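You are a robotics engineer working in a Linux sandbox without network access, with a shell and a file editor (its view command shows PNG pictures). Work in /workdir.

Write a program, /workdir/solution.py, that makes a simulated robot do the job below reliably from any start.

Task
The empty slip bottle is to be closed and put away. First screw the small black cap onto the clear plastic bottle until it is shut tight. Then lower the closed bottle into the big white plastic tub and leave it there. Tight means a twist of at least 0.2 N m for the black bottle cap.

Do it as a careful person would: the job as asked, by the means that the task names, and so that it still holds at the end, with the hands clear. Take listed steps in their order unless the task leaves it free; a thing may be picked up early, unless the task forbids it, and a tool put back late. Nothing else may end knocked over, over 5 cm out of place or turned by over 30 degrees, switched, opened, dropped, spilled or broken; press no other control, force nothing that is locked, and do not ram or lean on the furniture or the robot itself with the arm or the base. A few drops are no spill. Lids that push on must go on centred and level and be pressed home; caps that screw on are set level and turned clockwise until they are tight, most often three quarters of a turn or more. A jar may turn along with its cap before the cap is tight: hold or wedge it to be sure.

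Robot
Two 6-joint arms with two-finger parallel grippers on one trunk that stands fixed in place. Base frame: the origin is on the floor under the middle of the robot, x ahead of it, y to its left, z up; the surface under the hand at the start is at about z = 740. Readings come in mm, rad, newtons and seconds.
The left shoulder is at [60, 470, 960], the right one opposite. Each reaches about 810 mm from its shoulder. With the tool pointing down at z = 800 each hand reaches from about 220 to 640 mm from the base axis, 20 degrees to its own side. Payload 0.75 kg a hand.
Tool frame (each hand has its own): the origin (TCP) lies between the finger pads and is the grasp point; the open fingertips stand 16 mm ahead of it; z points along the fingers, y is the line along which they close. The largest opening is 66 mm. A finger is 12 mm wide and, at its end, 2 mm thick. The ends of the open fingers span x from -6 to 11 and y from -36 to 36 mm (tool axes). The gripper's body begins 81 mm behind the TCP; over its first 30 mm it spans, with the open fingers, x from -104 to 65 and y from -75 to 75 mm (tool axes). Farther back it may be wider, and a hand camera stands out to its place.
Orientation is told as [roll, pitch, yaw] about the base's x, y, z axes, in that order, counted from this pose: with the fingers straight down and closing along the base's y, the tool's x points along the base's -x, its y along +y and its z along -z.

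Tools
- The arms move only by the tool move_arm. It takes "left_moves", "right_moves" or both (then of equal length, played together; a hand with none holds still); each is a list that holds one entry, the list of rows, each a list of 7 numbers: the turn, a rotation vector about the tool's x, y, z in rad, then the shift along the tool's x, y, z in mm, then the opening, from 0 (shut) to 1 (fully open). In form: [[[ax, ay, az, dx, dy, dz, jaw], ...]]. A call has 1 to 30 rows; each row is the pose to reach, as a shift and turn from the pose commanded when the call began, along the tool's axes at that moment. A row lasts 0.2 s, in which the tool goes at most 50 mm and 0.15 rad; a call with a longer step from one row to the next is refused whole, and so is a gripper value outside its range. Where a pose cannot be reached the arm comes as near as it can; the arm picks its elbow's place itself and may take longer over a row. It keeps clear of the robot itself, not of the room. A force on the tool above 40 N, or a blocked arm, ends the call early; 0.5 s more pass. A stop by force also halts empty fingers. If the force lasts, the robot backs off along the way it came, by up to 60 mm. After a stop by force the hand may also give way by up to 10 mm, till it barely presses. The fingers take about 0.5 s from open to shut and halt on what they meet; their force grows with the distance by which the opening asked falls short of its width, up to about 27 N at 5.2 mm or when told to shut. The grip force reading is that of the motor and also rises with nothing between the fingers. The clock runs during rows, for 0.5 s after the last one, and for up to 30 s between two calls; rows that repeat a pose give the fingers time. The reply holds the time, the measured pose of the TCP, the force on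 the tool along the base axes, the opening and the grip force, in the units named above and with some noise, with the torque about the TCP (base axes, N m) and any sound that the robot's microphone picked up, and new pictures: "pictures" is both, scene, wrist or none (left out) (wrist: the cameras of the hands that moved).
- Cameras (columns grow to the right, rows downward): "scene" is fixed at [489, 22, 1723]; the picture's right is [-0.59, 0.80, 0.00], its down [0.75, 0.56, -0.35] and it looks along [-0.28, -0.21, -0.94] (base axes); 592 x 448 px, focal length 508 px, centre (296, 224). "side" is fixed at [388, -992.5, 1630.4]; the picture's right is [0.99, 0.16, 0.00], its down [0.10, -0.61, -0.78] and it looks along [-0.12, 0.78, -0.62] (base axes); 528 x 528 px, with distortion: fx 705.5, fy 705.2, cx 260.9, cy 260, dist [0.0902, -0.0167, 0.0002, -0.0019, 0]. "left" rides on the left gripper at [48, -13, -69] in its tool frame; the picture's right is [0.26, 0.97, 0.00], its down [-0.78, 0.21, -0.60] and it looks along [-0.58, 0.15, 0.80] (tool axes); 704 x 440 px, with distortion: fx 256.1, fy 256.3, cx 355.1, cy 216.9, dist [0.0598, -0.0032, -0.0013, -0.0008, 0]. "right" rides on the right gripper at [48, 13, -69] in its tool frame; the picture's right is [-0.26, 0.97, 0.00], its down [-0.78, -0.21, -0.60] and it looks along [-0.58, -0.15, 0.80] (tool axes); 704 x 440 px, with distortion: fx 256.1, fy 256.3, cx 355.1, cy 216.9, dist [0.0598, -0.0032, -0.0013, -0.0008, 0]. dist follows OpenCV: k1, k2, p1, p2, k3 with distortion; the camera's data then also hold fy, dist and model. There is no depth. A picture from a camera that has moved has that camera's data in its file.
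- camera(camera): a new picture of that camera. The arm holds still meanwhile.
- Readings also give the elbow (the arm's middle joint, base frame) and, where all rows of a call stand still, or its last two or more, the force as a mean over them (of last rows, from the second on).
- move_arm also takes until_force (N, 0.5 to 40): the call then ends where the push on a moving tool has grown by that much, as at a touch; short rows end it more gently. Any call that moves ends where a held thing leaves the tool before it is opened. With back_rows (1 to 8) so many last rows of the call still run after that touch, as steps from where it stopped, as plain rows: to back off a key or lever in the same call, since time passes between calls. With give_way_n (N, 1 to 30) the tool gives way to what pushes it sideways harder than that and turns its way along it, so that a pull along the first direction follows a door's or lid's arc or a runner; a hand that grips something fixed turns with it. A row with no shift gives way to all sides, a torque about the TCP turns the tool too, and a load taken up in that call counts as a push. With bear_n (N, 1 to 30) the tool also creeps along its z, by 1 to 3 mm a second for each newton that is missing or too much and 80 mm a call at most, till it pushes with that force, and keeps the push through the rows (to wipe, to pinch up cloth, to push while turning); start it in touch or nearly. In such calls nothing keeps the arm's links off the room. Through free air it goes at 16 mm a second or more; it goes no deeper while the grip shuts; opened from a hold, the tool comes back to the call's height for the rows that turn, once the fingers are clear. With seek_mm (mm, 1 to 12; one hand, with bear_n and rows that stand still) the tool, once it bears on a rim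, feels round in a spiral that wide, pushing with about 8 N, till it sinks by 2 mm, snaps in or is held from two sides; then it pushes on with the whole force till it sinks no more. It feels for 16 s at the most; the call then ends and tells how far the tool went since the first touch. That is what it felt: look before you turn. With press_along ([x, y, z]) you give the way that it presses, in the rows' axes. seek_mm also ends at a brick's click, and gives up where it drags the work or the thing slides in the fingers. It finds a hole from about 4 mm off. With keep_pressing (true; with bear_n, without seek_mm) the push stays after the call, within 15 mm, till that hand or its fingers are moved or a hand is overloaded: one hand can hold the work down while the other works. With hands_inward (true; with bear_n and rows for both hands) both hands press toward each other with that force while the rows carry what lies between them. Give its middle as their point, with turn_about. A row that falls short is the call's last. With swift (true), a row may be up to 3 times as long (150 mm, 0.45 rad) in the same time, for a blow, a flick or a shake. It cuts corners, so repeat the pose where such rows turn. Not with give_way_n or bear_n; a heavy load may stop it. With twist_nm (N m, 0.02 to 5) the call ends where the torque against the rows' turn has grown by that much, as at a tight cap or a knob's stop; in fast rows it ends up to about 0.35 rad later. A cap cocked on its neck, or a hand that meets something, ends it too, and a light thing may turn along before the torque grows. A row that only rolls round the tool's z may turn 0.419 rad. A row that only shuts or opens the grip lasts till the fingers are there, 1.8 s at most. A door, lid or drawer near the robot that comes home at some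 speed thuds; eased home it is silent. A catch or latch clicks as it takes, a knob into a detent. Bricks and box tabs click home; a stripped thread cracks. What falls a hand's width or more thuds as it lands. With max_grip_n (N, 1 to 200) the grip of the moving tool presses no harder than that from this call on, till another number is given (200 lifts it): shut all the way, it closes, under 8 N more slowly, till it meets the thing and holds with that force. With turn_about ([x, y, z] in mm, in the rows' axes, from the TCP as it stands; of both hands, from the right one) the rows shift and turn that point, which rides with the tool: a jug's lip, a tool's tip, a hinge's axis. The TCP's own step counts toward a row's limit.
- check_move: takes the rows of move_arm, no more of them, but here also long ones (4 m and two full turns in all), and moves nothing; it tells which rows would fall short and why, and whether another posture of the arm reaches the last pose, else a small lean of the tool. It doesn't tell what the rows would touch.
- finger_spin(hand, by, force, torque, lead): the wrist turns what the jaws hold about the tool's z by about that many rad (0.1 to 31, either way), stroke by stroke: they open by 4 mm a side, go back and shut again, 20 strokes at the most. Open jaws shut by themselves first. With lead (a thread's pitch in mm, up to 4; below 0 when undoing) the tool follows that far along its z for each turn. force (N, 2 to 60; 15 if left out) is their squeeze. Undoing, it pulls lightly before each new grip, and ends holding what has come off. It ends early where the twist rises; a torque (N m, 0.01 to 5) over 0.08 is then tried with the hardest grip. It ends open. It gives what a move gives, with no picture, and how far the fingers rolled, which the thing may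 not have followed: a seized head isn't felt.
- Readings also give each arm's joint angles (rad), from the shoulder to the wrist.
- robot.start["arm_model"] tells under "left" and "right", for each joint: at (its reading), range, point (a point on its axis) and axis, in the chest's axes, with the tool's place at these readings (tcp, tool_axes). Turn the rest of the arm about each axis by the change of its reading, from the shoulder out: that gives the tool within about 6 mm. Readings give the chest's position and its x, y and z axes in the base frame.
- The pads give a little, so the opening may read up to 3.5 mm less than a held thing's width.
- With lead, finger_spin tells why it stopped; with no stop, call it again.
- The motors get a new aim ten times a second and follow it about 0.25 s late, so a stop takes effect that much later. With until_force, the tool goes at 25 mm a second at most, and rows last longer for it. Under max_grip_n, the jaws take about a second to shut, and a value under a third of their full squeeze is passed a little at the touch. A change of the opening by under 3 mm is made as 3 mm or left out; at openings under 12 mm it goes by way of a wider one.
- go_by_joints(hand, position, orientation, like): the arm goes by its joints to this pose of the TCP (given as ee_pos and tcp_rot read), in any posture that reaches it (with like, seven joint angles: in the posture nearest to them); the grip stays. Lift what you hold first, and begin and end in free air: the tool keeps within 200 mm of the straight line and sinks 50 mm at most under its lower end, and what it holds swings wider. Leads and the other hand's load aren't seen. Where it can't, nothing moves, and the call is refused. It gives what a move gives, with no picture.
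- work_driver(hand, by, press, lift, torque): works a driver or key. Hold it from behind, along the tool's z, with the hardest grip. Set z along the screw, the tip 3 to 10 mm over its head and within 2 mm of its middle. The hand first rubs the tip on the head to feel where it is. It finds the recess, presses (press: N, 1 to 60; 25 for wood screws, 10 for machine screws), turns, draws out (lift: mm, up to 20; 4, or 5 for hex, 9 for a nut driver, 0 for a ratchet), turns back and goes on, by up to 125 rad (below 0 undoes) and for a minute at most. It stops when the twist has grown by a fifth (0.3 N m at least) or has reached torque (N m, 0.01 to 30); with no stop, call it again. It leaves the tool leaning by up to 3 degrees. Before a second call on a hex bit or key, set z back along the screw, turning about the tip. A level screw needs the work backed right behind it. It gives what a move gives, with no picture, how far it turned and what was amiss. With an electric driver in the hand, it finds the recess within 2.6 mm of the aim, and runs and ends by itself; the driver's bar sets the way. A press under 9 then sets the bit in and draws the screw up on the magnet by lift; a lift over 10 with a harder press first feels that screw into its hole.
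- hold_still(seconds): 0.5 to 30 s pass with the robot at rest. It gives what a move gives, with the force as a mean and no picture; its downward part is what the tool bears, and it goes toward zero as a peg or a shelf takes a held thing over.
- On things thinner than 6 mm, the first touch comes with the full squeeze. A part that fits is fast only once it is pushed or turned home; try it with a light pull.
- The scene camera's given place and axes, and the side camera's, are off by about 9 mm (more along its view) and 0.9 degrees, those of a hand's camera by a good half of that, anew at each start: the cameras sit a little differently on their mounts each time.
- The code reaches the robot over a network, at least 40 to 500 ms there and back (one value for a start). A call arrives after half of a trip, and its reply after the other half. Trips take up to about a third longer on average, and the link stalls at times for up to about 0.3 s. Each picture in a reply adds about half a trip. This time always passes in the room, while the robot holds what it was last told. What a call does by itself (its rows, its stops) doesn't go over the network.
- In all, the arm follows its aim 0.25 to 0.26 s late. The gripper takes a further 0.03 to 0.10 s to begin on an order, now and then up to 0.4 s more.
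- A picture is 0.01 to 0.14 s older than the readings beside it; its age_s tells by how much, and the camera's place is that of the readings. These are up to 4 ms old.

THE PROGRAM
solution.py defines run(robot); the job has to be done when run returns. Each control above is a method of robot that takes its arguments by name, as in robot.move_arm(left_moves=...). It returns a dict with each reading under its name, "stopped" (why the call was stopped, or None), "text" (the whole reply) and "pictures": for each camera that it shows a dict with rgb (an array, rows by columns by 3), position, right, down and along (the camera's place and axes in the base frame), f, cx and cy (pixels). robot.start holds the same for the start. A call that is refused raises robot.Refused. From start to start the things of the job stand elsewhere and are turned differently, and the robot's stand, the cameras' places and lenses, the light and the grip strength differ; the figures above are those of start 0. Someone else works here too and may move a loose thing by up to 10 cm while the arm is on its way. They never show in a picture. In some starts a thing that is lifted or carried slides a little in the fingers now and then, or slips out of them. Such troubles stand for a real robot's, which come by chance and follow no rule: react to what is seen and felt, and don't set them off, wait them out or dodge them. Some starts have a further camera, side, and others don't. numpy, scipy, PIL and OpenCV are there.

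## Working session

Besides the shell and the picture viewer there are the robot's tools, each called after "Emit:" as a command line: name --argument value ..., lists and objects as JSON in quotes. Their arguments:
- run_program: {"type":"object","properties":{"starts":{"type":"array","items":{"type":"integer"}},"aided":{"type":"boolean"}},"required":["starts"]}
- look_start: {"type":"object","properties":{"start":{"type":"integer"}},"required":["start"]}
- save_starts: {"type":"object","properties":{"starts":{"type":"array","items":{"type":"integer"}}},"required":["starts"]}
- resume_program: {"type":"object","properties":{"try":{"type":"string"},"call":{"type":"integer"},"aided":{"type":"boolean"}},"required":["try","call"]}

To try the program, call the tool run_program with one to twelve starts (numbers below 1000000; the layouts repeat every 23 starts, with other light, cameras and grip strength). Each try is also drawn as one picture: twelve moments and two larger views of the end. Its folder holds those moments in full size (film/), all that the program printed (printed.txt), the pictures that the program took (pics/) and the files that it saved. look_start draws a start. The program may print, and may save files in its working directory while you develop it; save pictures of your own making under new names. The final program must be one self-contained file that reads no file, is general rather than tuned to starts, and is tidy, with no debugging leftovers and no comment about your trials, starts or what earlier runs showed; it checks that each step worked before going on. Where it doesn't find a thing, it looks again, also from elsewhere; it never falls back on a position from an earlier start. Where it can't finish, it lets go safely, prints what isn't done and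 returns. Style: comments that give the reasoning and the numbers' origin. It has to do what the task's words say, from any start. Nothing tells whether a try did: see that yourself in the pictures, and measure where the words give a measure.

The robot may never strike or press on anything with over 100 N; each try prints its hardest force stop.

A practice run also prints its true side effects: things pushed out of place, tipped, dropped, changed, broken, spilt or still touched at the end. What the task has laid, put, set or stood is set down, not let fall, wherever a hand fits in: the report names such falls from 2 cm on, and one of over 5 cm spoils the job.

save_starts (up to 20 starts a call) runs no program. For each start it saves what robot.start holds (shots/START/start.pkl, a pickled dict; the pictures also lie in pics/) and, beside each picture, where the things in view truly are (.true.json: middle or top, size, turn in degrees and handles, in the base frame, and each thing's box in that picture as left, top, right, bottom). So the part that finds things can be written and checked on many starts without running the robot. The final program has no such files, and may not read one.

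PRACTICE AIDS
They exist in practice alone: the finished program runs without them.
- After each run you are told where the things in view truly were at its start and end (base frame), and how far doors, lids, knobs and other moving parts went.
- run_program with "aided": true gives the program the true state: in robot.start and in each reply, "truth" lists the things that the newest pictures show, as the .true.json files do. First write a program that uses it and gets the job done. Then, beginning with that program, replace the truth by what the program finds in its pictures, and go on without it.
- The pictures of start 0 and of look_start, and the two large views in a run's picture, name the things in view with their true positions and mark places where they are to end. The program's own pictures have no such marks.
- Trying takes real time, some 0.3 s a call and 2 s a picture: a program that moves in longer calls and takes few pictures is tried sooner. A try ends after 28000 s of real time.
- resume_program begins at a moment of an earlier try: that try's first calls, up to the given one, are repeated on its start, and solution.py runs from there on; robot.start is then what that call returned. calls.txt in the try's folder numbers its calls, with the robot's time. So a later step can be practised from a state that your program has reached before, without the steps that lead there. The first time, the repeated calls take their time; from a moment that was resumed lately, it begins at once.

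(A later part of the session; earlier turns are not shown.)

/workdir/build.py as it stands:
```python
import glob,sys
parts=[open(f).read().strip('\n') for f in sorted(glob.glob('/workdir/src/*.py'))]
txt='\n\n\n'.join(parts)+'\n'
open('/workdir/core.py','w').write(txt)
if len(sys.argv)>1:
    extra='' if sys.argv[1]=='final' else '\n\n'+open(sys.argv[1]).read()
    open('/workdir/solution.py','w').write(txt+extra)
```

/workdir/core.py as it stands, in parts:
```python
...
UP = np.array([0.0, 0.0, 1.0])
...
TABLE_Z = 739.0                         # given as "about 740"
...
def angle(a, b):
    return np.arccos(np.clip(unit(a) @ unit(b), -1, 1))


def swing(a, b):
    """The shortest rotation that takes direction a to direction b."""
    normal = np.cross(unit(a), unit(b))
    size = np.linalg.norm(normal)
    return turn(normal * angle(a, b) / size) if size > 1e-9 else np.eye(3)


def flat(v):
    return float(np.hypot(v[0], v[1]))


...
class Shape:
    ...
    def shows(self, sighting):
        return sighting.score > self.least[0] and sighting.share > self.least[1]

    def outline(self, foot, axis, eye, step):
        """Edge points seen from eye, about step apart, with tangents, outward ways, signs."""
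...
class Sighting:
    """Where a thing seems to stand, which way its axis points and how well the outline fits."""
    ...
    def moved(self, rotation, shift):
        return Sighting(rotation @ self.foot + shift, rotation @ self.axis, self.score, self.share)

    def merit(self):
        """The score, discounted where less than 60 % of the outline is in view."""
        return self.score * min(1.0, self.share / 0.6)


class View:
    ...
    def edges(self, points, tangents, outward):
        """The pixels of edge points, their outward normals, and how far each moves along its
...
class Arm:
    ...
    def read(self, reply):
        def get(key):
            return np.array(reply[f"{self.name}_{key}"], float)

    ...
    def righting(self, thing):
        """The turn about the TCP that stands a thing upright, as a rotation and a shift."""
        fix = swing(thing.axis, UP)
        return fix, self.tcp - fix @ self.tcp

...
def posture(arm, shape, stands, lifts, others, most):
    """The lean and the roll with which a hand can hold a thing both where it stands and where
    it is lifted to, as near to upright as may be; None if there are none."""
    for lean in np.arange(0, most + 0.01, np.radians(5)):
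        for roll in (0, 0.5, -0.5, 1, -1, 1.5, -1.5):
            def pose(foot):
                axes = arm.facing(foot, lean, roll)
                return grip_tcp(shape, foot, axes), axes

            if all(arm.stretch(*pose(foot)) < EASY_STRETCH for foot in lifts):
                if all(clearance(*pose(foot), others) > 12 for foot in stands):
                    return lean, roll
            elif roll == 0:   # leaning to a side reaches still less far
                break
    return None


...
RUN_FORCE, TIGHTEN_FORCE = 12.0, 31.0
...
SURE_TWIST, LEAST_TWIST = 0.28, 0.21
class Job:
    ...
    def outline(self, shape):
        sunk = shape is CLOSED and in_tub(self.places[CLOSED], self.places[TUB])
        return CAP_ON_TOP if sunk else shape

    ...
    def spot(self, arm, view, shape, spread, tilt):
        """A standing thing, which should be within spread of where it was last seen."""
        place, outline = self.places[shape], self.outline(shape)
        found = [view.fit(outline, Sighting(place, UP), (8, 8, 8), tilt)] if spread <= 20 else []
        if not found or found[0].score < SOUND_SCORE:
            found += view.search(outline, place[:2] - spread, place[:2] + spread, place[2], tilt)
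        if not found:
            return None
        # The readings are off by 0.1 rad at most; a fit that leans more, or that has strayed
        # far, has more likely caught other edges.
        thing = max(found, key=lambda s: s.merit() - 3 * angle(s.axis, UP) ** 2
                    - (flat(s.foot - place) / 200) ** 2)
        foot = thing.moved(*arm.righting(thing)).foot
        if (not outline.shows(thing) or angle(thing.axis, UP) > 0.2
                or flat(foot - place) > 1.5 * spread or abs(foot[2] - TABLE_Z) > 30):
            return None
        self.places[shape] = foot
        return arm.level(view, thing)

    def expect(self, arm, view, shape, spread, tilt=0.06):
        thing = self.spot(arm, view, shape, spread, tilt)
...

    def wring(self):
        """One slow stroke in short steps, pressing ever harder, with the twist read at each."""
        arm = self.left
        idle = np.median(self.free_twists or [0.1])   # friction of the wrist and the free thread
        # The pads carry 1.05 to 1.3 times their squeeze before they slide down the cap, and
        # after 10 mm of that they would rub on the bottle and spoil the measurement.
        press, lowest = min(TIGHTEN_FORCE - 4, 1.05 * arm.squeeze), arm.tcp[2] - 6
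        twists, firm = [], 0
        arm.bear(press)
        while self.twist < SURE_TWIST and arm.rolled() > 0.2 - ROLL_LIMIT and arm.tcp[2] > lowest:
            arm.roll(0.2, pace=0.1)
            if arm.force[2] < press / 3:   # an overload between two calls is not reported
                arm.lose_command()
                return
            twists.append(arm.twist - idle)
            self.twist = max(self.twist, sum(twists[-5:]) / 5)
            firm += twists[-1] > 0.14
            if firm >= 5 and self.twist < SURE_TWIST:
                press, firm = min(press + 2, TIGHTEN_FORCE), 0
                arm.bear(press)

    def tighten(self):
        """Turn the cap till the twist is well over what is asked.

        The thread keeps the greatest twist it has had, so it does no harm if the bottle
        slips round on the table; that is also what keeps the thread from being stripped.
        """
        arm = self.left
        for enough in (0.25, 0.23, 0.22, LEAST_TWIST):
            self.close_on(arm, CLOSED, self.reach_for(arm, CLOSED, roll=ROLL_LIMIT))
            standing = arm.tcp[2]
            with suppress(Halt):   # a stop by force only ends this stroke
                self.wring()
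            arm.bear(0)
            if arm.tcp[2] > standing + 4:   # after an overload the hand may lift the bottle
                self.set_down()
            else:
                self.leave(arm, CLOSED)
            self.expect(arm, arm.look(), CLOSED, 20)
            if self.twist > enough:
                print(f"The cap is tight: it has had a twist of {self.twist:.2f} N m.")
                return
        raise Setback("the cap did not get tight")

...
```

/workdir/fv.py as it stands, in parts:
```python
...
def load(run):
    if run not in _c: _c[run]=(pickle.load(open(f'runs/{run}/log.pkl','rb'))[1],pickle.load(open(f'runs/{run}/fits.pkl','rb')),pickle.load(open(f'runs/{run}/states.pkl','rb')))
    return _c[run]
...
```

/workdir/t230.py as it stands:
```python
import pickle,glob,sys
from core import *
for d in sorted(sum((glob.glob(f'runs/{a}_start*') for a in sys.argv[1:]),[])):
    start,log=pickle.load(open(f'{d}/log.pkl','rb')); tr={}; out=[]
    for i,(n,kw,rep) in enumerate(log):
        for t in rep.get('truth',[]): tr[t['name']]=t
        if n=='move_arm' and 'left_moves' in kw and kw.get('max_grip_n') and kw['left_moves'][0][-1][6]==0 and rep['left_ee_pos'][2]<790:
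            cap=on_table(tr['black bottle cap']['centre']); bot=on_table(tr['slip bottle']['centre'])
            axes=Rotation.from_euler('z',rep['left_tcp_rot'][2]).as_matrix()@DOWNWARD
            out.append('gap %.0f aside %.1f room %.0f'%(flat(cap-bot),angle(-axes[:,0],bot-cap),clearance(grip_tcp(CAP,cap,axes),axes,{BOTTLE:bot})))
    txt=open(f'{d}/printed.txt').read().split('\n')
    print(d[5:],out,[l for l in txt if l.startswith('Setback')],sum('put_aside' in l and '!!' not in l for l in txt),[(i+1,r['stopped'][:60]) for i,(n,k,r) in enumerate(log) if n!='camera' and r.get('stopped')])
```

View /workdir/v/t.png

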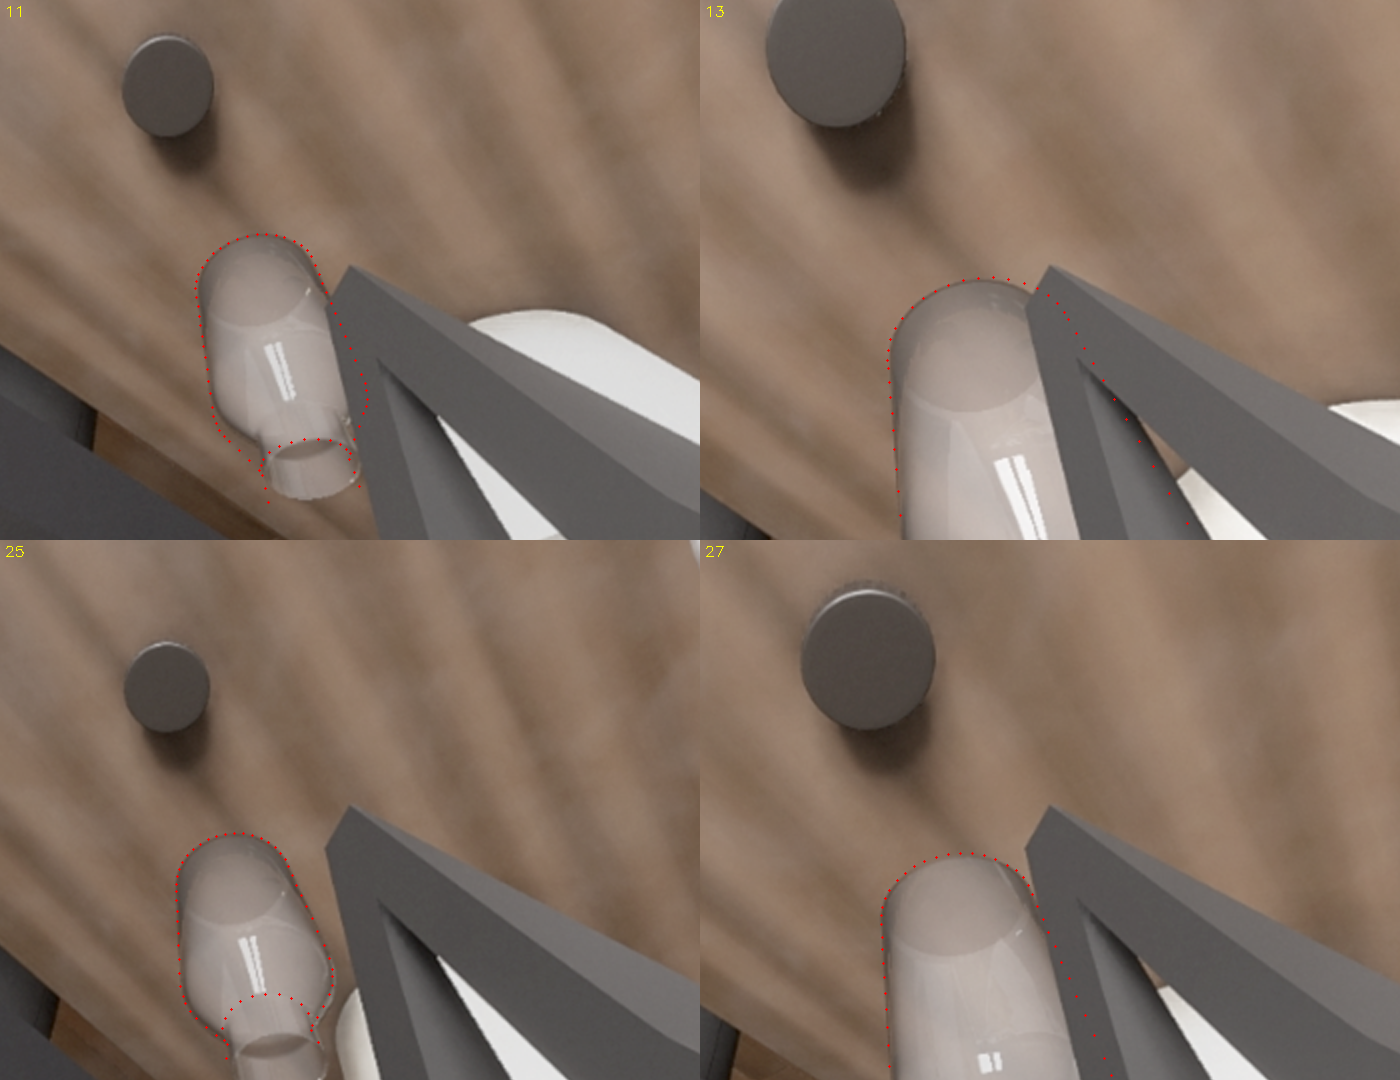

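```bash
cd /workdir; cat > t231.py <<'E'
import pickle,glob,sys,collections,os
from core import *
np.set_printoptions(precision=0,suppress=True,linewidth=200)
Z=collections.defaultdict(list); N=0
for d in sorted(glob.glob('runs/*_start*')):
    if int(d[5:8])<22 or not os.path.exists(f'{d}/fits.pkl'): continue
    try: start,log=pickle.load(open(f'{d}/log.pkl','rb')); F=pickle.load(open(f'{d}/fits.pkl','rb')); base=pickle.load(open(f'{d}/states.pkl','rb'))[0]
    except Exception as e: continue
    if base: continue
    txt=open(f'{d}/printed.txt').read(); tr={}; T=[]
    for n,kw,rep in log:
        for t in rep.get('truth',[]): tr[t['name']]=t
        T.append(dict(tr))
    G=collections.defaultdict(list)
    for f in F: G[f[0],f[1]].append(f)
    for (n,s),fs in G.items():
        hand=[h for h in('left','right') if f'[{n}] {h[0]} spot {"CLO" if s=="TOP" else s}' in txt]
        if not hand or s=='?' or (s=='TOP' and f'[{n}] load' in txt): continue
        name={'BOT':'slip bottle','CLO':'slip bottle','TOP':'slip bottle','CAP':'black bottle cap','TUB':'reclaim tub'}[s]
        if name not in T[n-1]: continue
        true=np.array(T[n-1][name]['centre']); tcp=np.array(log[n-1][2][hand[0]+'_ee_pos']); C=[]
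        for f in fs:
            t=Sighting(*f[4:8]); foot=swing(t.axis,UP)@(t.foot-tcp)+tcp
            old=t.merit()-3*angle(t.axis,UP)**2-(flat(t.foot-true)/200)**2
            C.append((old,old-((foot[2]-739)/60)**2,foot,t))
        a=max(C,key=lambda c:c[0]); b=max(C,key=lambda c:c[1]); N+=1
        if a[3].score>.45 and a[3].share>.33 and flat(a[2]-true)<25: Z[s].append(a[2][2]-739)
        if np.linalg.norm(a[2]-b[2])>4 and max(a[3].score,b[3].score)>.45:
            print(d[5:],n,s,*['| err %.0f dz %.0f tilt %.1f s%.2f/%.2f'%(flat(c[2]-true),c[2][2]-739,np.degrees(angle(c[3].axis,UP)),c[3].score,c[3].share) for c in(a,b)])
print(N)
for s,z in Z.items(): print(s,len(z),np.percentile(z,[0,1,5,50,95,99,100]))
E
OMP_NUM_THREADS=1 python3 t231.py
```

```text
022_start105 28 BOT | err 11 dz -24 tilt 4.1 s0.68/0.38 | err 22 dz 11 tilt 7.7 s0.67/0.36
022_start105 38 BOT | err 27 dz -22 tilt 0.1 s0.46/0.08 | err 40 dz -18 tilt 0.5 s0.16/0.20
039_start12 40 CAP | err 10 dz 8 tilt 0.3 s0.56/1.00 | err 8 dz -0 tilt 0.5 s0.55/1.00
039_start12 44 CAP | err 3 dz 7 tilt 4.3 s0.54/1.00 | err 2 dz -0 tilt 2.8 s0.52/1.00
047_start319 11 BOT | err 28 dz 25 tilt 7.8 s0.83/0.73 | err 5 dz -0 tilt 1.8 s0.73/0.74
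1601
BOT 460 [-24.  -7.  -5.  -2.   2.   3.  23.]
CAP 281 [-6. -5. -3. -0.  3.  7.  9.]
CLO 540 [-8. -6. -5. -2.  2.  3.  3.]
TUB 93 [-8. -8. -7. -1.  1.  2.  2.]
TOP 49 [-1. -1.  0.  4.  6.  6.  6.]
```

```bash
cd /workdir; python3 - <<'E'
p='src/e_job.py'; s=open(p).read()
old=s[s.index("        if not found:\n            return None\n        # The readings are off"):s.index("            return None\n        self.places[shape] = foot")]
new='''        if not found:
            return None

        def righted(sighting):
            return sighting.moved(*arm.righting(sighting)).foot

        # The readings are off by 0.1 rad and 10 mm in height at most; a fit that is off by
        # more, or that has strayed far, has more likely caught other edges.
        thing = max(found, key=lambda s: s.merit() - 3 * angle(s.axis, UP) ** 2
                    - ((righted(s)[2] - TABLE_Z) / 60) ** 2 - (flat(s.foot - place) / 200) ** 2)
        foot = righted(thing)
        if (not outline.shows(thing) or angle(thing.axis, UP) > 0.2
                or flat(foot - place) > 1.5 * spread or abs(foot[2] - TABLE_Z) > 20):
'''
s=s.replace(old,new)
for old,new in (
('    def wring(self):\n','    def wring(self, press):\n'),
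('press, lowest = min(TIGHTEN_FORCE - 4, 1.05 * arm.squeeze), arm.tcp[2] - 6','press, lowest = min(press, 1.05 * arm.squeeze), arm.tcp[2] - 6'),
('for enough in (0.25, 0.23, 0.22, LEAST_TWIST):','for stroke, enough in enumerate((0.25, 0.23, 0.22, LEAST_TWIST)):'),
('''            with suppress(Halt):   # a stop by force only ends this stroke
                self.wring()
''','''            with suppress(Halt):   # a stop by force only ends this stroke; the next is gentler
                self.wring(TIGHTEN_FORCE - 4 - stroke)
''')):
    assert old in s,old; s=s.replace(old,new)
open(p,'w').write(s)
E
python3 build.py wrap.py; python3 -c "import ast;ast.parse(open('solution.py').read())"; awk 'length>100{print FILENAME": "FNR": "length}' core.py; diff old/solution_040.py core.py
```

```text
155c155,157
< BOTTLE = Shape([(BODY, False), ([(NECK_R, 113), (NECK_R, BOTTLE_H)], False)], BOTTLE_H, 0.02)
---
> # With over two thirds of it behind a finger, the bottle's outline fits at wrong places too.
> BOTTLE = Shape([(BODY, False), ([(NECK_R, 113), (NECK_R, BOTTLE_H)], False)], BOTTLE_H, 0.02,
>                least=(0.5, 0.33))
773c775,776
<     Where there is room the bottle is kept to one side, where the camera sees it past a finger.
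---
>     Given 30 mm of room, the bottle is kept to one side, where the camera sees it past a
>     finger; more than 2 rad round it would be out of the picture.
779c782
<         return min(room, 24) - 2 * abs(aside - 1.4) - 0.3 * abs(roll), roll, room
---
>         return min(room, 30) - 2 * abs(aside - 1.4) - 5 * (aside > 2) - 0.3 * abs(roll), roll, room
962,963c965,970
<         # The readings are off by 0.1 rad at most; a fit that leans more, or that has strayed
<         # far, has more likely caught other edges.
---
> 
>         def righted(sighting):
>             return sighting.moved(*arm.righting(sighting)).foot
> 
>         # The readings are off by 0.1 rad and 10 mm in height at most; a fit that is off by
>         # more, or that has strayed far, has more likely caught other edges.
965,966c972,973
<                     - (flat(s.foot - place) / 200) ** 2)
<         foot = thing.moved(*arm.righting(thing)).foot
---
>                     - ((righted(s)[2] - TABLE_Z) / 60) ** 2 - (flat(s.foot - place) / 200) ** 2)
>         foot = righted(thing)
968c975
<                 or flat(foot - place) > 1.5 * spread or abs(foot[2] - TABLE_Z) > 30):
---
>                 or flat(foot - place) > 1.5 * spread or abs(foot[2] - TABLE_Z) > 20):
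1007c1014
<         offset = np.zeros(3)
---
>         offset, others = np.zeros(3), self.others(shape)
1012c1019,1020
<             view, spread = arm.look(), 15 if step else 45
---
>             view, before = arm.look(), self.places[shape]
>             spread, tilt = (15, 0.02) if step else (45, 0.06)
1014,1018c1022,1029
<             tilt = 0.02 if step else 0.06
<             if shape is CAP and self.spot(arm, view, BOTTLE, 45, tilt):
<                 tilt = 0.01
<             thing = self.expect(arm, view, shape, spread, tilt)
<             if clearance(aim(0), axes, self.others(shape)) < 6:
---
>             bottle = shape is CAP and self.spot(arm, view, BOTTLE, 45, tilt)
>             thing = self.expect(arm, view, shape, spread, 0.01 if bottle else tilt)
>             # A small change of place is the readings' error, and holds for unseen things too.
>             drift = np.clip(self.places[shape] - before, -15, 15)
>             others = {other: foot + drift for other, foot in others.items()}
>             if bottle:
>                 others[BOTTLE] = self.places[BOTTLE]
>             if clearance(aim(0), axes, others) < 6:
1085,1086c1096,1098
<         arm, hold, place = shift_plan(self.arms, shape, on_table(self.places[shape]),
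<                                       self.others(shape), self.views, drawback)
---
>         start = on_table(self.places[shape])
>         arm, hold, place = shift_plan(self.arms, shape, start, self.others(shape), self.views,
>                                       drawback)
1088c1100,1102
<         load.home = np.r_[place[:2], load.home[2]]
---
>         # To this hand all things lie up to 15 mm off the plan; going along with that keeps
>         # the gaps between them as planned.
>         load.home = np.r_[(place + np.clip(load.home - start, -15, 15))[:2], load.home[2]]
1092a1107
>         self.places[shape] = place
1172c1187
<     def wring(self):
---
>     def wring(self, press):
1178c1193
<         press, lowest = min(TIGHTEN_FORCE - 4, 1.05 * arm.squeeze), arm.tcp[2] - 6
---
>         press, lowest = min(press, 1.05 * arm.squeeze), arm.tcp[2] - 6
1200c1215
<         for enough in (0.25, 0.23, 0.22, LEAST_TWIST):
---
>         for stroke, enough in enumerate((0.25, 0.23, 0.22, LEAST_TWIST)):
1203,1204c1218,1219
<             with suppress(Halt):   # a stop by force only ends this stroke
<                 self.wring()
---
>             with suppress(Halt):   # a stop by force only ends this stroke; the next is gentler
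>                 self.wring(TIGHTEN_FORCE - 4 - stroke)
```

Emit:
run_program --starts '[319]' --aided true

```text
start 319: the program ran to its end; ended at 208 s after 113 calls; force stops 0; side effects: none; picture: runs/048_start319/film.png
truly, at the start (base frame, mm): slip bottle middle [321.0, 29.0, 804.0], turned -65.0 degrees; reclaim tub middle [370.0, -149.0, 805.0], turned -22.0 degrees; black bottle cap middle [360.0, 140.0, 747.0], turned -90.0 degrees; wire scoring tool middle [473.0, 259.0, 746.0], turned -86.0 degrees; wooden spoon middle [512.0, 400.0, 747.0], turned -89.0 degrees
truly, at the end (base frame, mm): slip bottle middle [375.0, -147.0, 808.0], turned -154.0 degrees; reclaim tub middle [370.0, -149.0, 805.0], turned -22.0 degrees; black bottle cap middle [375.0, -147.0, 869.0], turned 71.0 degrees; slip brush middle [468.0, 470.0, 746.0], turned -93.0 degrees; wooden spoon middle [512.0, 400.0, 747.0], turned -89.0 degrees; wire scoring tool middle [473.0, 259.0, 746.0], turned -86.0 degrees
```

```bash
cd /workdir; python3 t230.py 048; python3 pool.py 048; python3 build.py final; cp solution.py old/solution_049.py; mkdir -p old/src_049; cp src/*.py old/src_049/; grep -c 'dev\|pickle' solution.py; tail -18 solution.py
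```

```text
048_start319 ['gap 119 aside 0.7 room 24'] [] 0 []
048_start319 total 353.0 idle 0.052 grip 33 plateau n 6 T 0.269 Fz 27.3 ratio 0.0115 first stroke 308.0 Fmax 36
0
                    self.let_go(arm)
                self.step_aside(arm)


def run(robot):
    job = Job(robot)
    for _ in range(10):
        try:
            job.work()
        except (Setback, robot.Refused) as why:
            print(f"Setback: {why}")
        if job.stowed:
            break
    job.withdraw()
    if job.twist < LEAST_TWIST:
        print("Not done: the cap is not screwed on tight.")
    if not job.stowed:
        print("Not done: the bottle has not been stood in the tub.")
```

Emit:
run_program --starts '[226]'

```text
start 226: the program ran to its end; ended at 265 s after 131 calls; force stops 1, the hardest at 40 N; side effects: none; picture: runs/049_start226/film.png
truly, at the start (base frame, mm): slip bottle middle [494.0, 100.0, 804.0], turned -122.0 degrees; reclaim tub middle [303.0, -110.0, 805.0], turned 137.0 degrees; black bottle cap middle [360.0, 190.0, 747.0], turned -90.0 degrees; wire scoring tool middle [473.0, 309.0, 746.0], turned -86.0 degrees
truly, at the end (base frame, mm): slip bottle middle [306.0, -115.0, 808.0], turned 165.0 degrees; reclaim tub middle [303.0, -110.0, 805.0], turned 137.0 degrees; black bottle cap middle [306.0, -115.0, 869.0], turned -4.0 degrees; wire scoring tool middle [473.0, 309.0, 746.0], turned -86.0 degrees; slip brush middle [468.0, 520.0, 746.0], turned -93.0 degrees; wooden spoon middle [512.0, 450.0, 747.0], turned -89.0 degrees
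Setback: the bottle is not where it was seen before
The cap is tight: it has had a twist of 0.26 N m.
The closed bottle stands in the tub.
```

Emit:
run_program --starts '[227,228,229,230,231,232,233,234,235,236,237,238]'

```text
start 227: the program ran to its end; ended at 178 s after 106 calls; force stops 0; side effects: none; picture: runs/050_start227/film.png
truly, at the start (base frame, mm): slip bottle middle [321.0, 29.0, 804.0], turned -65.0 degrees; reclaim tub middle [370.0, -149.0, 805.0], turned -22.0 degrees; black bottle cap middle [360.0, 140.0, 747.0], turned -90.0 degrees; wire scoring tool middle [473.0, 259.0, 746.0], turned -86.0 degrees
truly, at the end (base frame, mm): slip bottle middle [373.0, -149.0, 808.0], turned 171.0 degrees; reclaim tub middle [370.0, -149.0, 805.0], turned -22.0 degrees; black bottle cap middle [373.0, -149.0, 869.0], turned -38.0 degrees; slip brush middle [468.0, 470.0, 746.0], turned -93.0 degrees; wooden spoon middle [512.0, 400.0, 747.0], turned -89.0 degrees; wire scoring tool middle [473.0, 259.0, 746.0], turned -86.0 degrees
The cap is tight: it has had a twist of 0.26 N m.
The closed bottle stands in the tub.

start 228: the program ran to its end; ended at 256 s after 129 calls; force stops 0; side effects: none; picture: runs/050_start228/film.png
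truly, at the start (base frame, mm): slip bottle middle [440.0, 135.0, 804.0], turned 100.0 degrees; reclaim tub middle [448.0, -145.0, 805.0], turned -115.0 degrees; black bottle cap middle [310.0, 190.0, 747.0], turned -90.0 degrees; wire scoring tool middle [423.0, 309.0, 746.0], turned -86.0 degrees; wooden spoon middle [462.0, 450.0, 747.0], turned -89.0 degrees; large clay slab middle [578.0, 355.0, 756.0], turned -85.0 degrees
truly, at the end (base frame, mm): slip bottle middle [445.0, -145.0, 809.0], turned 38.0 degrees; reclaim tub middle [448.0, -145.0, 805.0], turned -115.0 degrees; wire scoring tool middle [423.0, 309.0, 746.0], turned -86.0 degrees; slip brush middle [418.0, 520.0, 746.0], turned -93.0 degrees; wooden spoon middle [462.0, 450.0, 747.0], turned -89.0 degrees; black bottle cap middle [444.0, -145.0, 869.0], turned 91.0 degrees
The cap is tight: it has had a twist of 0.29 N m.
The closed bottle stands in the tub.

start 229: the program ran to its end; ended at 182 s after 99 calls; force stops 0; side effects: none; picture: runs/050_start229/film.png
truly, at the start (base frame, mm): slip bottle middle [265.0, 40.0, 804.0], turned 145.0 degrees; reclaim tub middle [444.0, -191.0, 805.0], turned -166.0 degrees; black bottle cap middle [360.0, 140.0, 747.0], turned -90.0 degrees; wire scoring tool middle [473.0, 259.0, 746.0], turned -86.0 degrees
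truly, at the end (base frame, mm): slip bottle middle [445.0, -190.0, 808.0], turned 60.0 degrees; reclaim tub middle [444.0, -191.0, 805.0], turned -166.0 degrees; black bottle cap middle [445.0, -190.0, 869.0], turned -23.0 degrees; slip brush middle [468.0, 470.0, 746.0], turned -93.0 degrees; wire scoring tool middle [473.0, 259.0, 746.0], turned -86.0 degrees; wooden spoon middle [512.0, 400.0, 747.0], turned -89.0 degrees
The cap is tight: it has had a twist of 0.29 N m.
The closed bottle stands in the tub.

start 230: the program ran to its end; ended at 293 s after 165 calls; force stops 0; side effects: none; picture: runs/050_start230/film.png
truly, at the start (base frame, mm): slip bottle middle [438.0, 55.0, 804.0], turned 14.0 degrees; reclaim tub middle [302.0, -250.0, 805.0], turned -82.0 degrees; black bottle cap middle [360.0, 140.0, 747.0], turned -90.0 degrees; wire scoring tool middle [473.0, 259.0, 746.0], turned -86.0 degrees; slip jar middle [729.0, -117.0, 806.0], turned -92.0 degrees
truly, at the end (base frame, mm): slip bottle middle [304.0, -246.0, 808.0], turned 80.0 degrees; reclaim tub middle [302.0, -250.0, 805.0], turned -82.0 degrees; black bottle cap middle [304.0, -246.0, 869.0], turned 117.0 degrees; slip brush middle [468.0, 470.0, 746.0], turned -93.0 degrees; wire scoring tool middle [473.0, 259.0, 746.0], turned -86.0 degrees; wooden spoon middle [512.0, 400.0, 747.0], turned -89.0 degrees
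The cap is tight: it has had a twist of 0.23 N m.
The closed bottle stands in the tub.

start 231: the program ran to its end; ended at 278 s after 143 calls; force stops 0; side effects: none; picture: runs/050_start231/film.png
truly, at the start (base frame, mm): slip bottle middle [284.0, 92.0, 804.0], turned 25.0 degrees; reclaim tub middle [326.0, -181.0, 805.0], turned -173.0 degrees; black bottle cap middle [360.0, 140.0, 747.0], turned -90.0 degrees; wire scoring tool middle [473.0, 259.0, 746.0], turned -86.0 degrees
truly, at the end (base frame, mm): slip bottle middle [328.0, -179.0, 808.0], turned -58.0 degrees; reclaim tub middle [326.0, -181.0, 805.0], turned -173.0 degrees; black bottle cap middle [328.0, -179.0, 869.0], turned -9.0 degrees; slip brush middle [468.0, 470.0, 746.0], turned -93.0 degrees; wire scoring tool middle [473.0, 259.0, 746.0], turned -86.0 degrees; wooden spoon middle [512.0, 400.0, 747.0], turned -89.0 degrees
Setback: the bottle is not where it was seen before
The cap is tight: it has had a twist of 0.28 N m.
The closed bottle stands in the tub.

start 232: the program ran to its end; ended at 216 s after 138 calls; force stops 1, the hardest at 40 N; side effects: none; picture: runs/050_start232/film.png
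truly, at the start (base frame, mm): slip bottle middle [494.0, 180.0, 804.0], turned -21.0 degrees; reclaim tub middle [394.0, -125.0, 805.0], turned 178.0 degrees; black bottle cap middle [360.0, 190.0, 747.0], turned -90.0 degrees; wire scoring tool middle [473.0, 309.0, 746.0], turned -86.0 degrees
truly, at the end (base frame, mm): slip bottle middle [394.0, -128.0, 808.0], turned 134.0 degrees; reclaim tub middle [394.0, -125.0, 805.0], turned 177.0 degrees; black bottle cap middle [394.0, -128.0, 869.0], turned 160.0 degrees; slip brush middle [468.0, 520.0, 746.0], turned -93.0 degrees; wire scoring tool middle [473.0, 309.0, 746.0], turned -86.0 degrees; wooden spoon middle [512.0, 450.0, 747.0], turned -89.0 degrees
The cap is tight: it has had a twist of 0.28 N m.
The closed bottle stands in the tub.

start 233: the program ran to its end; ended at 284 s after 136 calls; force stops 0; side effects: none; picture: runs/050_start233/film.png
truly, at the start (base frame, mm): slip bottle middle [443.0, -17.0, 804.0], turned -27.0 degrees; reclaim tub middle [407.0, -242.0, 805.0], turned 6.0 degrees; black bottle cap middle [360.0, 140.0, 747.0], turned -90.0 degrees; wire scoring tool middle [473.0, 259.0, 746.0], turned -86.0 degrees
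truly, at the end (base frame, mm): slip bottle middle [408.0, -240.0, 808.0], turned -131.0 degrees; reclaim tub middle [407.0, -242.0, 805.0], turned 7.0 degrees; black bottle cap middle [408.0, -240.0, 869.0], turned -40.0 degrees; slip brush middle [468.0, 470.0, 746.0], turned -93.0 degrees; wooden spoon middle [512.0, 400.0, 747.0], turned -89.0 degrees; wire scoring tool middle [473.0, 259.0, 746.0], turned -86.0 degrees
The cap is tight: it has had a twist of 0.29 N m.
The closed bottle stands in the tub.

start 234: the program ran to its end; ended at 197 s after 113 calls; force stops 0; side effects: none; picture: runs/050_start234/film.png
truly, at the start (base frame, mm): slip bottle middle [384.0, 29.0, 804.0], turned -80.0 degrees; reclaim tub middle [405.0, -182.0, 805.0], turned 145.0 degrees; black bottle cap middle [360.0, 140.0, 747.0], turned -90.0 degrees; wire scoring tool middle [473.0, 259.0, 746.0], turned -86.0 degrees
truly, at the end (base frame, mm): slip bottle middle [399.0, -179.0, 808.0], turned 143.0 degrees; reclaim tub middle [405.0, -182.0, 805.0], turned 145.0 degrees; black bottle cap middle [399.0, -179.0, 869.0], turned 12.0 degrees; slip brush middle [468.0, 470.0, 746.0], turned -93.0 degrees; wire scoring tool middle [473.0, 259.0, 746.0], turned -86.0 degrees; wooden spoon middle [512.0, 400.0, 747.0], turned -89.0 degrees
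The cap is tight: it has had a twist of 0.27 N m.
The closed bottle stands in the tub.

start 235: the program ran to its end; ended at 287 s after 138 calls; force stops 0; side effects: none; picture: runs/050_start235/film.png
truly, at the start (base frame, mm): slip bottle middle [258.0, -48.0, 804.0], turned 23.0 degrees; reclaim tub middle [291.0, -311.0, 805.0], turned 14.0 degrees; black bottle cap middle [310.0, 90.0, 747.0], turned -90.0 degrees; wire scoring tool middle [423.0, 209.0, 746.0], turned -86.0 degrees
truly, at the end (base frame, mm): slip bottle middle [290.0, -312.0, 808.0], turned -77.0 degrees; reclaim tub middle [291.0, -311.0, 805.0], turned 14.0 degrees; black bottle cap middle [290.0, -312.0, 869.0], turned -16.0 degrees; slip brush middle [418.0, 420.0, 746.0], turned -93.0 degrees; wooden spoon middle [462.0, 350.0, 747.0], turned -89.0 degrees; wire scoring tool middle [423.0, 209.0, 746.0], turned -86.0 degrees; black engobe brush middle [418.0, 650.0, 746.0], turned -88.0 degrees
Setback: the bottle is not where it was seen before
The cap is tight: it has had a twist of 0.28 N m.
The closed bottle stands in the tub.

start 236: the program ran to its end; ended at 411 s after 211 calls; force stops 0; side effects: none; picture: runs/050_start236/film.png
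truly, at the start (base frame, mm): slip bottle middle [354.0, -43.0, 804.0], turned 115.0 degrees; reclaim tub middle [530.0, -218.0, 805.0], turned 73.0 degrees; black bottle cap middle [360.0, 140.0, 747.0], turned -90.0 degrees; wire scoring tool middle [473.0, 259.0, 746.0], turned -86.0 degrees
truly, at the end (base frame, mm): slip bottle middle [531.0, -215.0, 809.0], turned -114.0 degrees; reclaim tub middle [531.0, -218.0, 805.0], turned 73.0 degrees; slip brush middle [468.0, 470.0, 746.0], turned -93.0 degrees; black bottle cap middle [531.0, -215.0, 869.0], turned -162.0 degrees; wooden spoon middle [512.0, 400.0, 747.0], turned -89.0 degrees; wire scoring tool middle [473.0, 259.0, 746.0], turned -86.0 degrees
Setback: the bottle is not where it was seen before
Setback: the right arm was stopped: stopped in row 9 (right hand): the held thing left the tool; the commanded pose is now the measured one
The cap is tight: it has had a twist of 0.30 N m.
Setback: the right arm was stopped: stopped in row 5 (right hand): the held thing left the tool; the commanded pose is now the measured one
The closed bottle stands in the tub.

start 237: the program ran to its end; ended at 295 s after 139 calls; force stops 0; side effects: none; picture: runs/050_start237/film.png
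truly, at the start (base frame, mm): slip bottle middle [350.0, -14.0, 804.0], turned 127.0 degrees; reclaim tub middle [523.0, -326.0, 805.0], turned -73.0 degrees; black bottle cap middle [360.0, 90.0, 747.0], turned -90.0 degrees; wire scoring tool middle [473.0, 209.0, 746.0], turned -86.0 degrees
truly, at the end (base frame, mm): slip bottle middle [523.0, -329.0, 809.0], turned 19.0 degrees; reclaim tub middle [523.0, -326.0, 805.0], turned -73.0 degrees; black bottle cap middle [523.0, -329.0, 869.0], turned -3.0 degrees; slip brush middle [468.0, 420.0, 746.0], turned -93.0 degrees; wooden spoon middle [512.0, 350.0, 747.0], turned -89.0 degrees; wire scoring tool middle [473.0, 209.0, 746.0], turned -86.0 degrees
Setback: the bottle is not where it was seen before
The cap is tight: it has had a twist of 0.29 N m.
The closed bottle stands in the tub.

start 238: the program ran to its end; ended at 310 s after 163 calls; force stops 2, the hardest at 40 N; side effects: none; picture: runs/050_start238/film.png
truly, at the start (base frame, mm): slip bottle middle [391.0, -11.0, 804.0], turned -179.0 degrees; reclaim tub middle [410.0, -251.0, 805.0], turned -44.0 degrees; black bottle cap middle [410.0, 90.0, 747.0], turned -90.0 degrees; wire scoring tool middle [523.0, 209.0, 746.0], turned -86.0 degrees
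truly, at the end (base frame, mm): slip bottle middle [406.0, -253.0, 808.0], turned -30.0 degrees; reclaim tub middle [410.0, -251.0, 805.0], turned -44.0 degrees; black bottle cap middle [406.0, -253.0, 869.0], turned -109.0 degrees; slip brush middle [518.0, 420.0, 746.0], turned -93.0 degrees
The cap is tight: it has had a twist of 0.24 N m.
The closed bottle stands in the tub.
```

View /workdir/runs/050_start236/film.png

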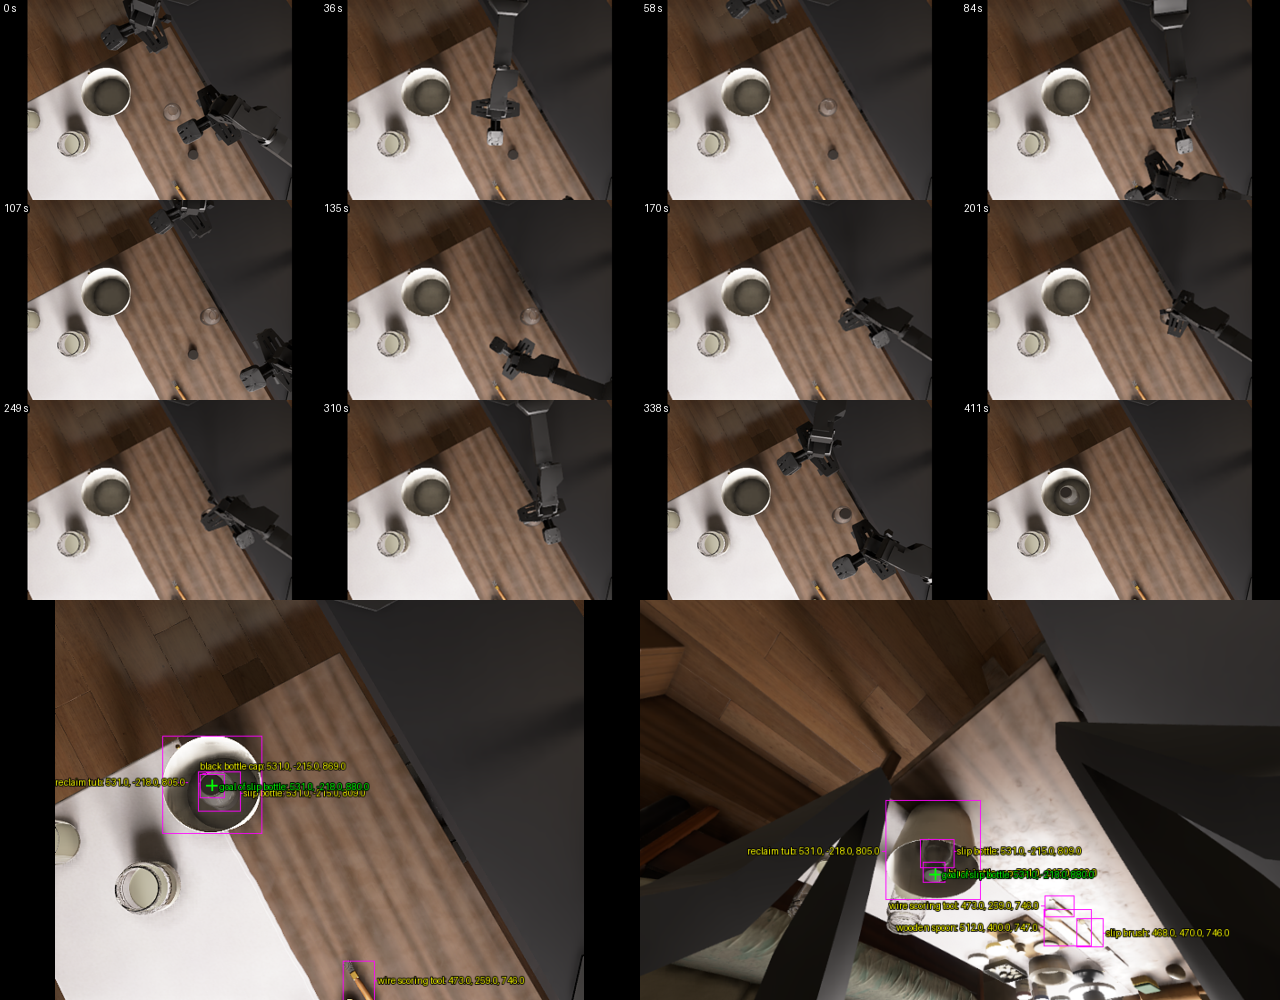

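```bash
cd /workdir; ls runs/050_start236/pics | grep png | tr '\n' ' '; echo; cat runs/050_start236/printed.txt; python3 - <<'E'
import json,glob
for f in sorted(glob.glob('runs/050_start236/pics/*_right.json')):
    print(f[-14:-11],json.load(open(f))['position'],end='; ')
E
echo; tr '\n' ';' < runs/050_start236/calls.txt | sed 's/ s move_arm//g' | cut -c1-2600
```

```text
000_left.png 000_right.png 000_scene.png 000_side.png 003_scene.png 004_side.png 005_left.png 006_right.png 012_right.png 014_right.png 020_scene.png 021_side.png 022_left.png 023_right.png 027_right.png 030_right.png 032_right.png 036_right.png 046_scene.png 047_side.png 048_left.png 049_right.png 053_scene.png 054_side.png 055_left.png 056_right.png 061_left.png 064_left.png 066_left.png 069_left.png 071_left.png 074_left.png 076_left.png 078_left.png 082_left.png 087_left.png 089_left.png 092_left.png 094_left.png 096_left.png 099_left.png 101_left.png 119_left.png 124_left.png 126_left.png 128_left.png 146_left.png 148_left.png 152_left.png 154_left.png 156_left.png 179_left.png 181_left.png 185_right.png 187_right.png 189_right.png 191_right.png 194_right.png 197_right.png 198_scene.png 199_side.png 200_left.png 201_right.png 208_scene.png 209_side.png 210_left.png 211_right.png 216_right.png 218_right.png 220_right.png 223_right.png 224_scene.png 225_side.png 226_left.png 227_right.png 230_right.png 232_right.png 235_right.png 240_right.png 242_right.png 
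Setback: the bottle is not where it was seen before
Setback: the right arm was stopped: stopped in row 9 (right hand): the held thing left the tool; the commanded pose is now the measured one
The cap is tight: it has had a twist of 0.30 N m.
Setback: the right arm was stopped: stopped in row 5 (right hand): the held thing left the tool; the commanded pose is now the measured one
The closed bottle stands in the tub.
000 [286.8, -238.9, 1172.8]; 006 [239.0, -156.6, 1125.2]; 012 [314.0, -77.6, 1005.0]; 014 [318.8, -78.1, 969.1]; 023 [283.0, -357.9, 1102.8]; 027 [261.9, -74.9, 1006.0]; 030 [263.8, -68.3, 970.6]; 032 [262.4, -67.6, 945.1]; 036 [262.8, -67.4, 958.9]; 049 [344.1, -198.5, 1090.0]; 056 [165.0, -227.0, 1150.6]; 185 [198.7, -10.2, 995.6]; 187 [202.2, -12.4, 964.1]; 189 [203.4, -9.8, 935.7]; 191 [203.1, -11.6, 955.8]; 194 [204.0, -8.5, 939.1]; 197 [204.2, -8.3, 952.1]; 201 [204.3, -7.8, 953.6]; 211 [239.9, -156.6, 1128.3]; 216 [225.7, -46.2, 995.9]; 218 [228.1, -36.9, 962.2]; 220 [229.1, -31.9, 936.7]; 223 [229.1, -31.2, 949.7]; 227 [229.3, -30.9, 951.5]; 230 [455.0, -266.3, 1094.7]; 232 [467.3, -253.2, 1077.1]; 235 [471.4, -244.8, 956.2]; 240 [472.8, -246.9, 950.5]; 242 [466.0, -252.1, 981.4]; 
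1 1.9;2 4.1;3 4.4 s camera;4 4.8 s camera;5 5.8;6 7.4;7 21.1;8 24.0;9 27.0;10 27.9;11 30.6;12 31.5;13 35.6;14 37.3;15 40.7;16 41.0 s camera;17 41.4 s camera;18 42.4;19 43.8;20 57.9;21 61.2;22 62.2;23 64.6;24 65.6;25 67.9;26 68.9;27 70.5;28 72.5;29 73.4;30 76.6;31 78.4;32 80.2;33 83.5;34 85.5;35 88.9;36 89.2 s camera;37 89.6 s camera;38 90.6;39 92.1;40 103.7;41 106.3;42 106.6 s camera;43 107.0 s camera;44 108.1;45 109.2;46 120.2;47 122.9;48 126.1;49 127.1;50 130.2;51 131.2;52 133.7;53 134.6;54 137.3;55 138.2;56 140.3;57 141.2;58 143.7;59 144.6;60 146.9;61 147.9;62 150.3;63 151.2;64 153.1;65 155.0;66 156.0;67 158.9;68 161.3;69 163.7;70 164.6;71 167.3;72 168.3;73 170.3;74 171.2;75 173.3;76 174.2;77 176.6;78 177.6;79 179.6;80 180.6;81 182.6;82 183.5;83 185.6;84 187.4;85 188.6;86 189.7;87 190.9;88 192.1;89 193.2;90 194.3;91 195.5;92 196.8;93 197.9;94 198.9;95 200.7;96 202.0;97 204.0;98 204.9;99 207.1;100 211.0;101 212.6;102 213.6;103 216.1;104 217.1;105 219.5;106 220.5;107 222.7;108 224.4;109 225.6;110 226.7;111 227.9;112 229.0;113 230.2;114 231.4;115 232.6;116 233.8;117 234.9;118 236.7;119 238.4;120 239.7;121 241.7;122 242.7;123 244.9;124 245.8;125 247.6;126 249.3;127 250.3;128 252.9;129 253.9;130 256.2;131 257.1;132 259.2;133 261.0;134 262.2;135 263.3;136 264.6;137 265.8;138 267.0;139 268.7;140 269.9;141 271.0;142 272.2;143 273.3;144 274.4;145 276.2;146 277.4;147 278.5;148 280.3;149 282.1;150 283.4;151 285.4;152 286.3;153 288.5;154 289.5;155 293.2;156 297.2;157 298.2;158 300.7;159 301.6;160 304.0;161 305.0;162 306.9;163 307.9;164 310.1;165 311.1;166 313.2;167 315.2;168 316.2;169 316.7 s camera;170 317.1 s camera;171 318.1;172 319.5;173 327.8;174 329.7;175 331.2;176 334.5;177 338.1;178 338.4 s camera;179 338.7 s camera;180 339.8;181 340.9;182 352.1;183 355.1;184 358.4;185 359.4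;186 362.1;187 363.1;188 365.4;189 366.4;190 368.0;191 369.9;192 370.9;193 371.3 s camera;194 371.7 s camera;195 372.8;196 373.9;197 384.1;198 387.3;199 388.3;200 390.8;201 391.8;202 394.8;203 395.8;204 398.6;205 400.4;206 401.7;207 403.7;208 404.6;209 406.8;210 407.8;211 411.4;
```

```bash
cd /workdir; ls; cmp solution.py old/solution_049.py && echo same; wc -l solution.py; ls runs | tail -20; cat runs/050_start236/printed.txt | head -120
```

```text
__pycache__
build.py
cal.pkl
cases.txt
claim
core.py
core_old.py
crop.py
dev.py
ev.py
ev1.py
exp.py
exp1.py
exp_head.py
fing.pkl
fing.py
fing2.py
fit0.py
fv.py
geo.py
inj.py
kin.py
lay.py
ld.py
ld2.py
ld3.py
ld4.py
ld5.py
lib0.py
ls_truth.py
mont.py
ms.py
old
pics
pool.py
prof.py
replay.py
runs
rv.py
shots
sm.py
solution.py
src
start0
t1.py
t10.py
t11.py
t12.py
t2.py
t205.py
t224.py
t225.py
t226.py
t227.py
t228.py
t229.py
t230.py
t231.py
t3.py
t4.py
t5.py
t6.py
t7.py
t8.py
t9.py
tile.py
tw.py
v
v205.pkl
viz.py
wrap.py
wrap_inj.py
wrap_noside.py
x1.py
x2.py
x3.py
x4.py
x5.py
x6.py
x_cock.py
x_tw.py
z1.py
z2.py
z3.py
z4.py
z5.py
same
1326 solution.py
047_start303
047_start304
047_start306
047_start316
047_start319
047_start321
048_start319
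049_start226
050_start227
050_start228
050_start229
050_start230
050_start231
050_start232
050_start233
050_start234
050_start235
050_start236
050_start237
050_start238
Setback: the bottle is not where it was seen before
Setback: the right arm was stopped: stopped in row 9 (right hand): the held thing left the tool; the commanded pose is now the measured one
The cap is tight: it has had a twist of 0.30 N m.
Setback: the right arm was stopped: stopped in row 5 (right hand): the held thing left the tool; the commanded pose is now the measured one
The closed bottle stands in the tub.
```

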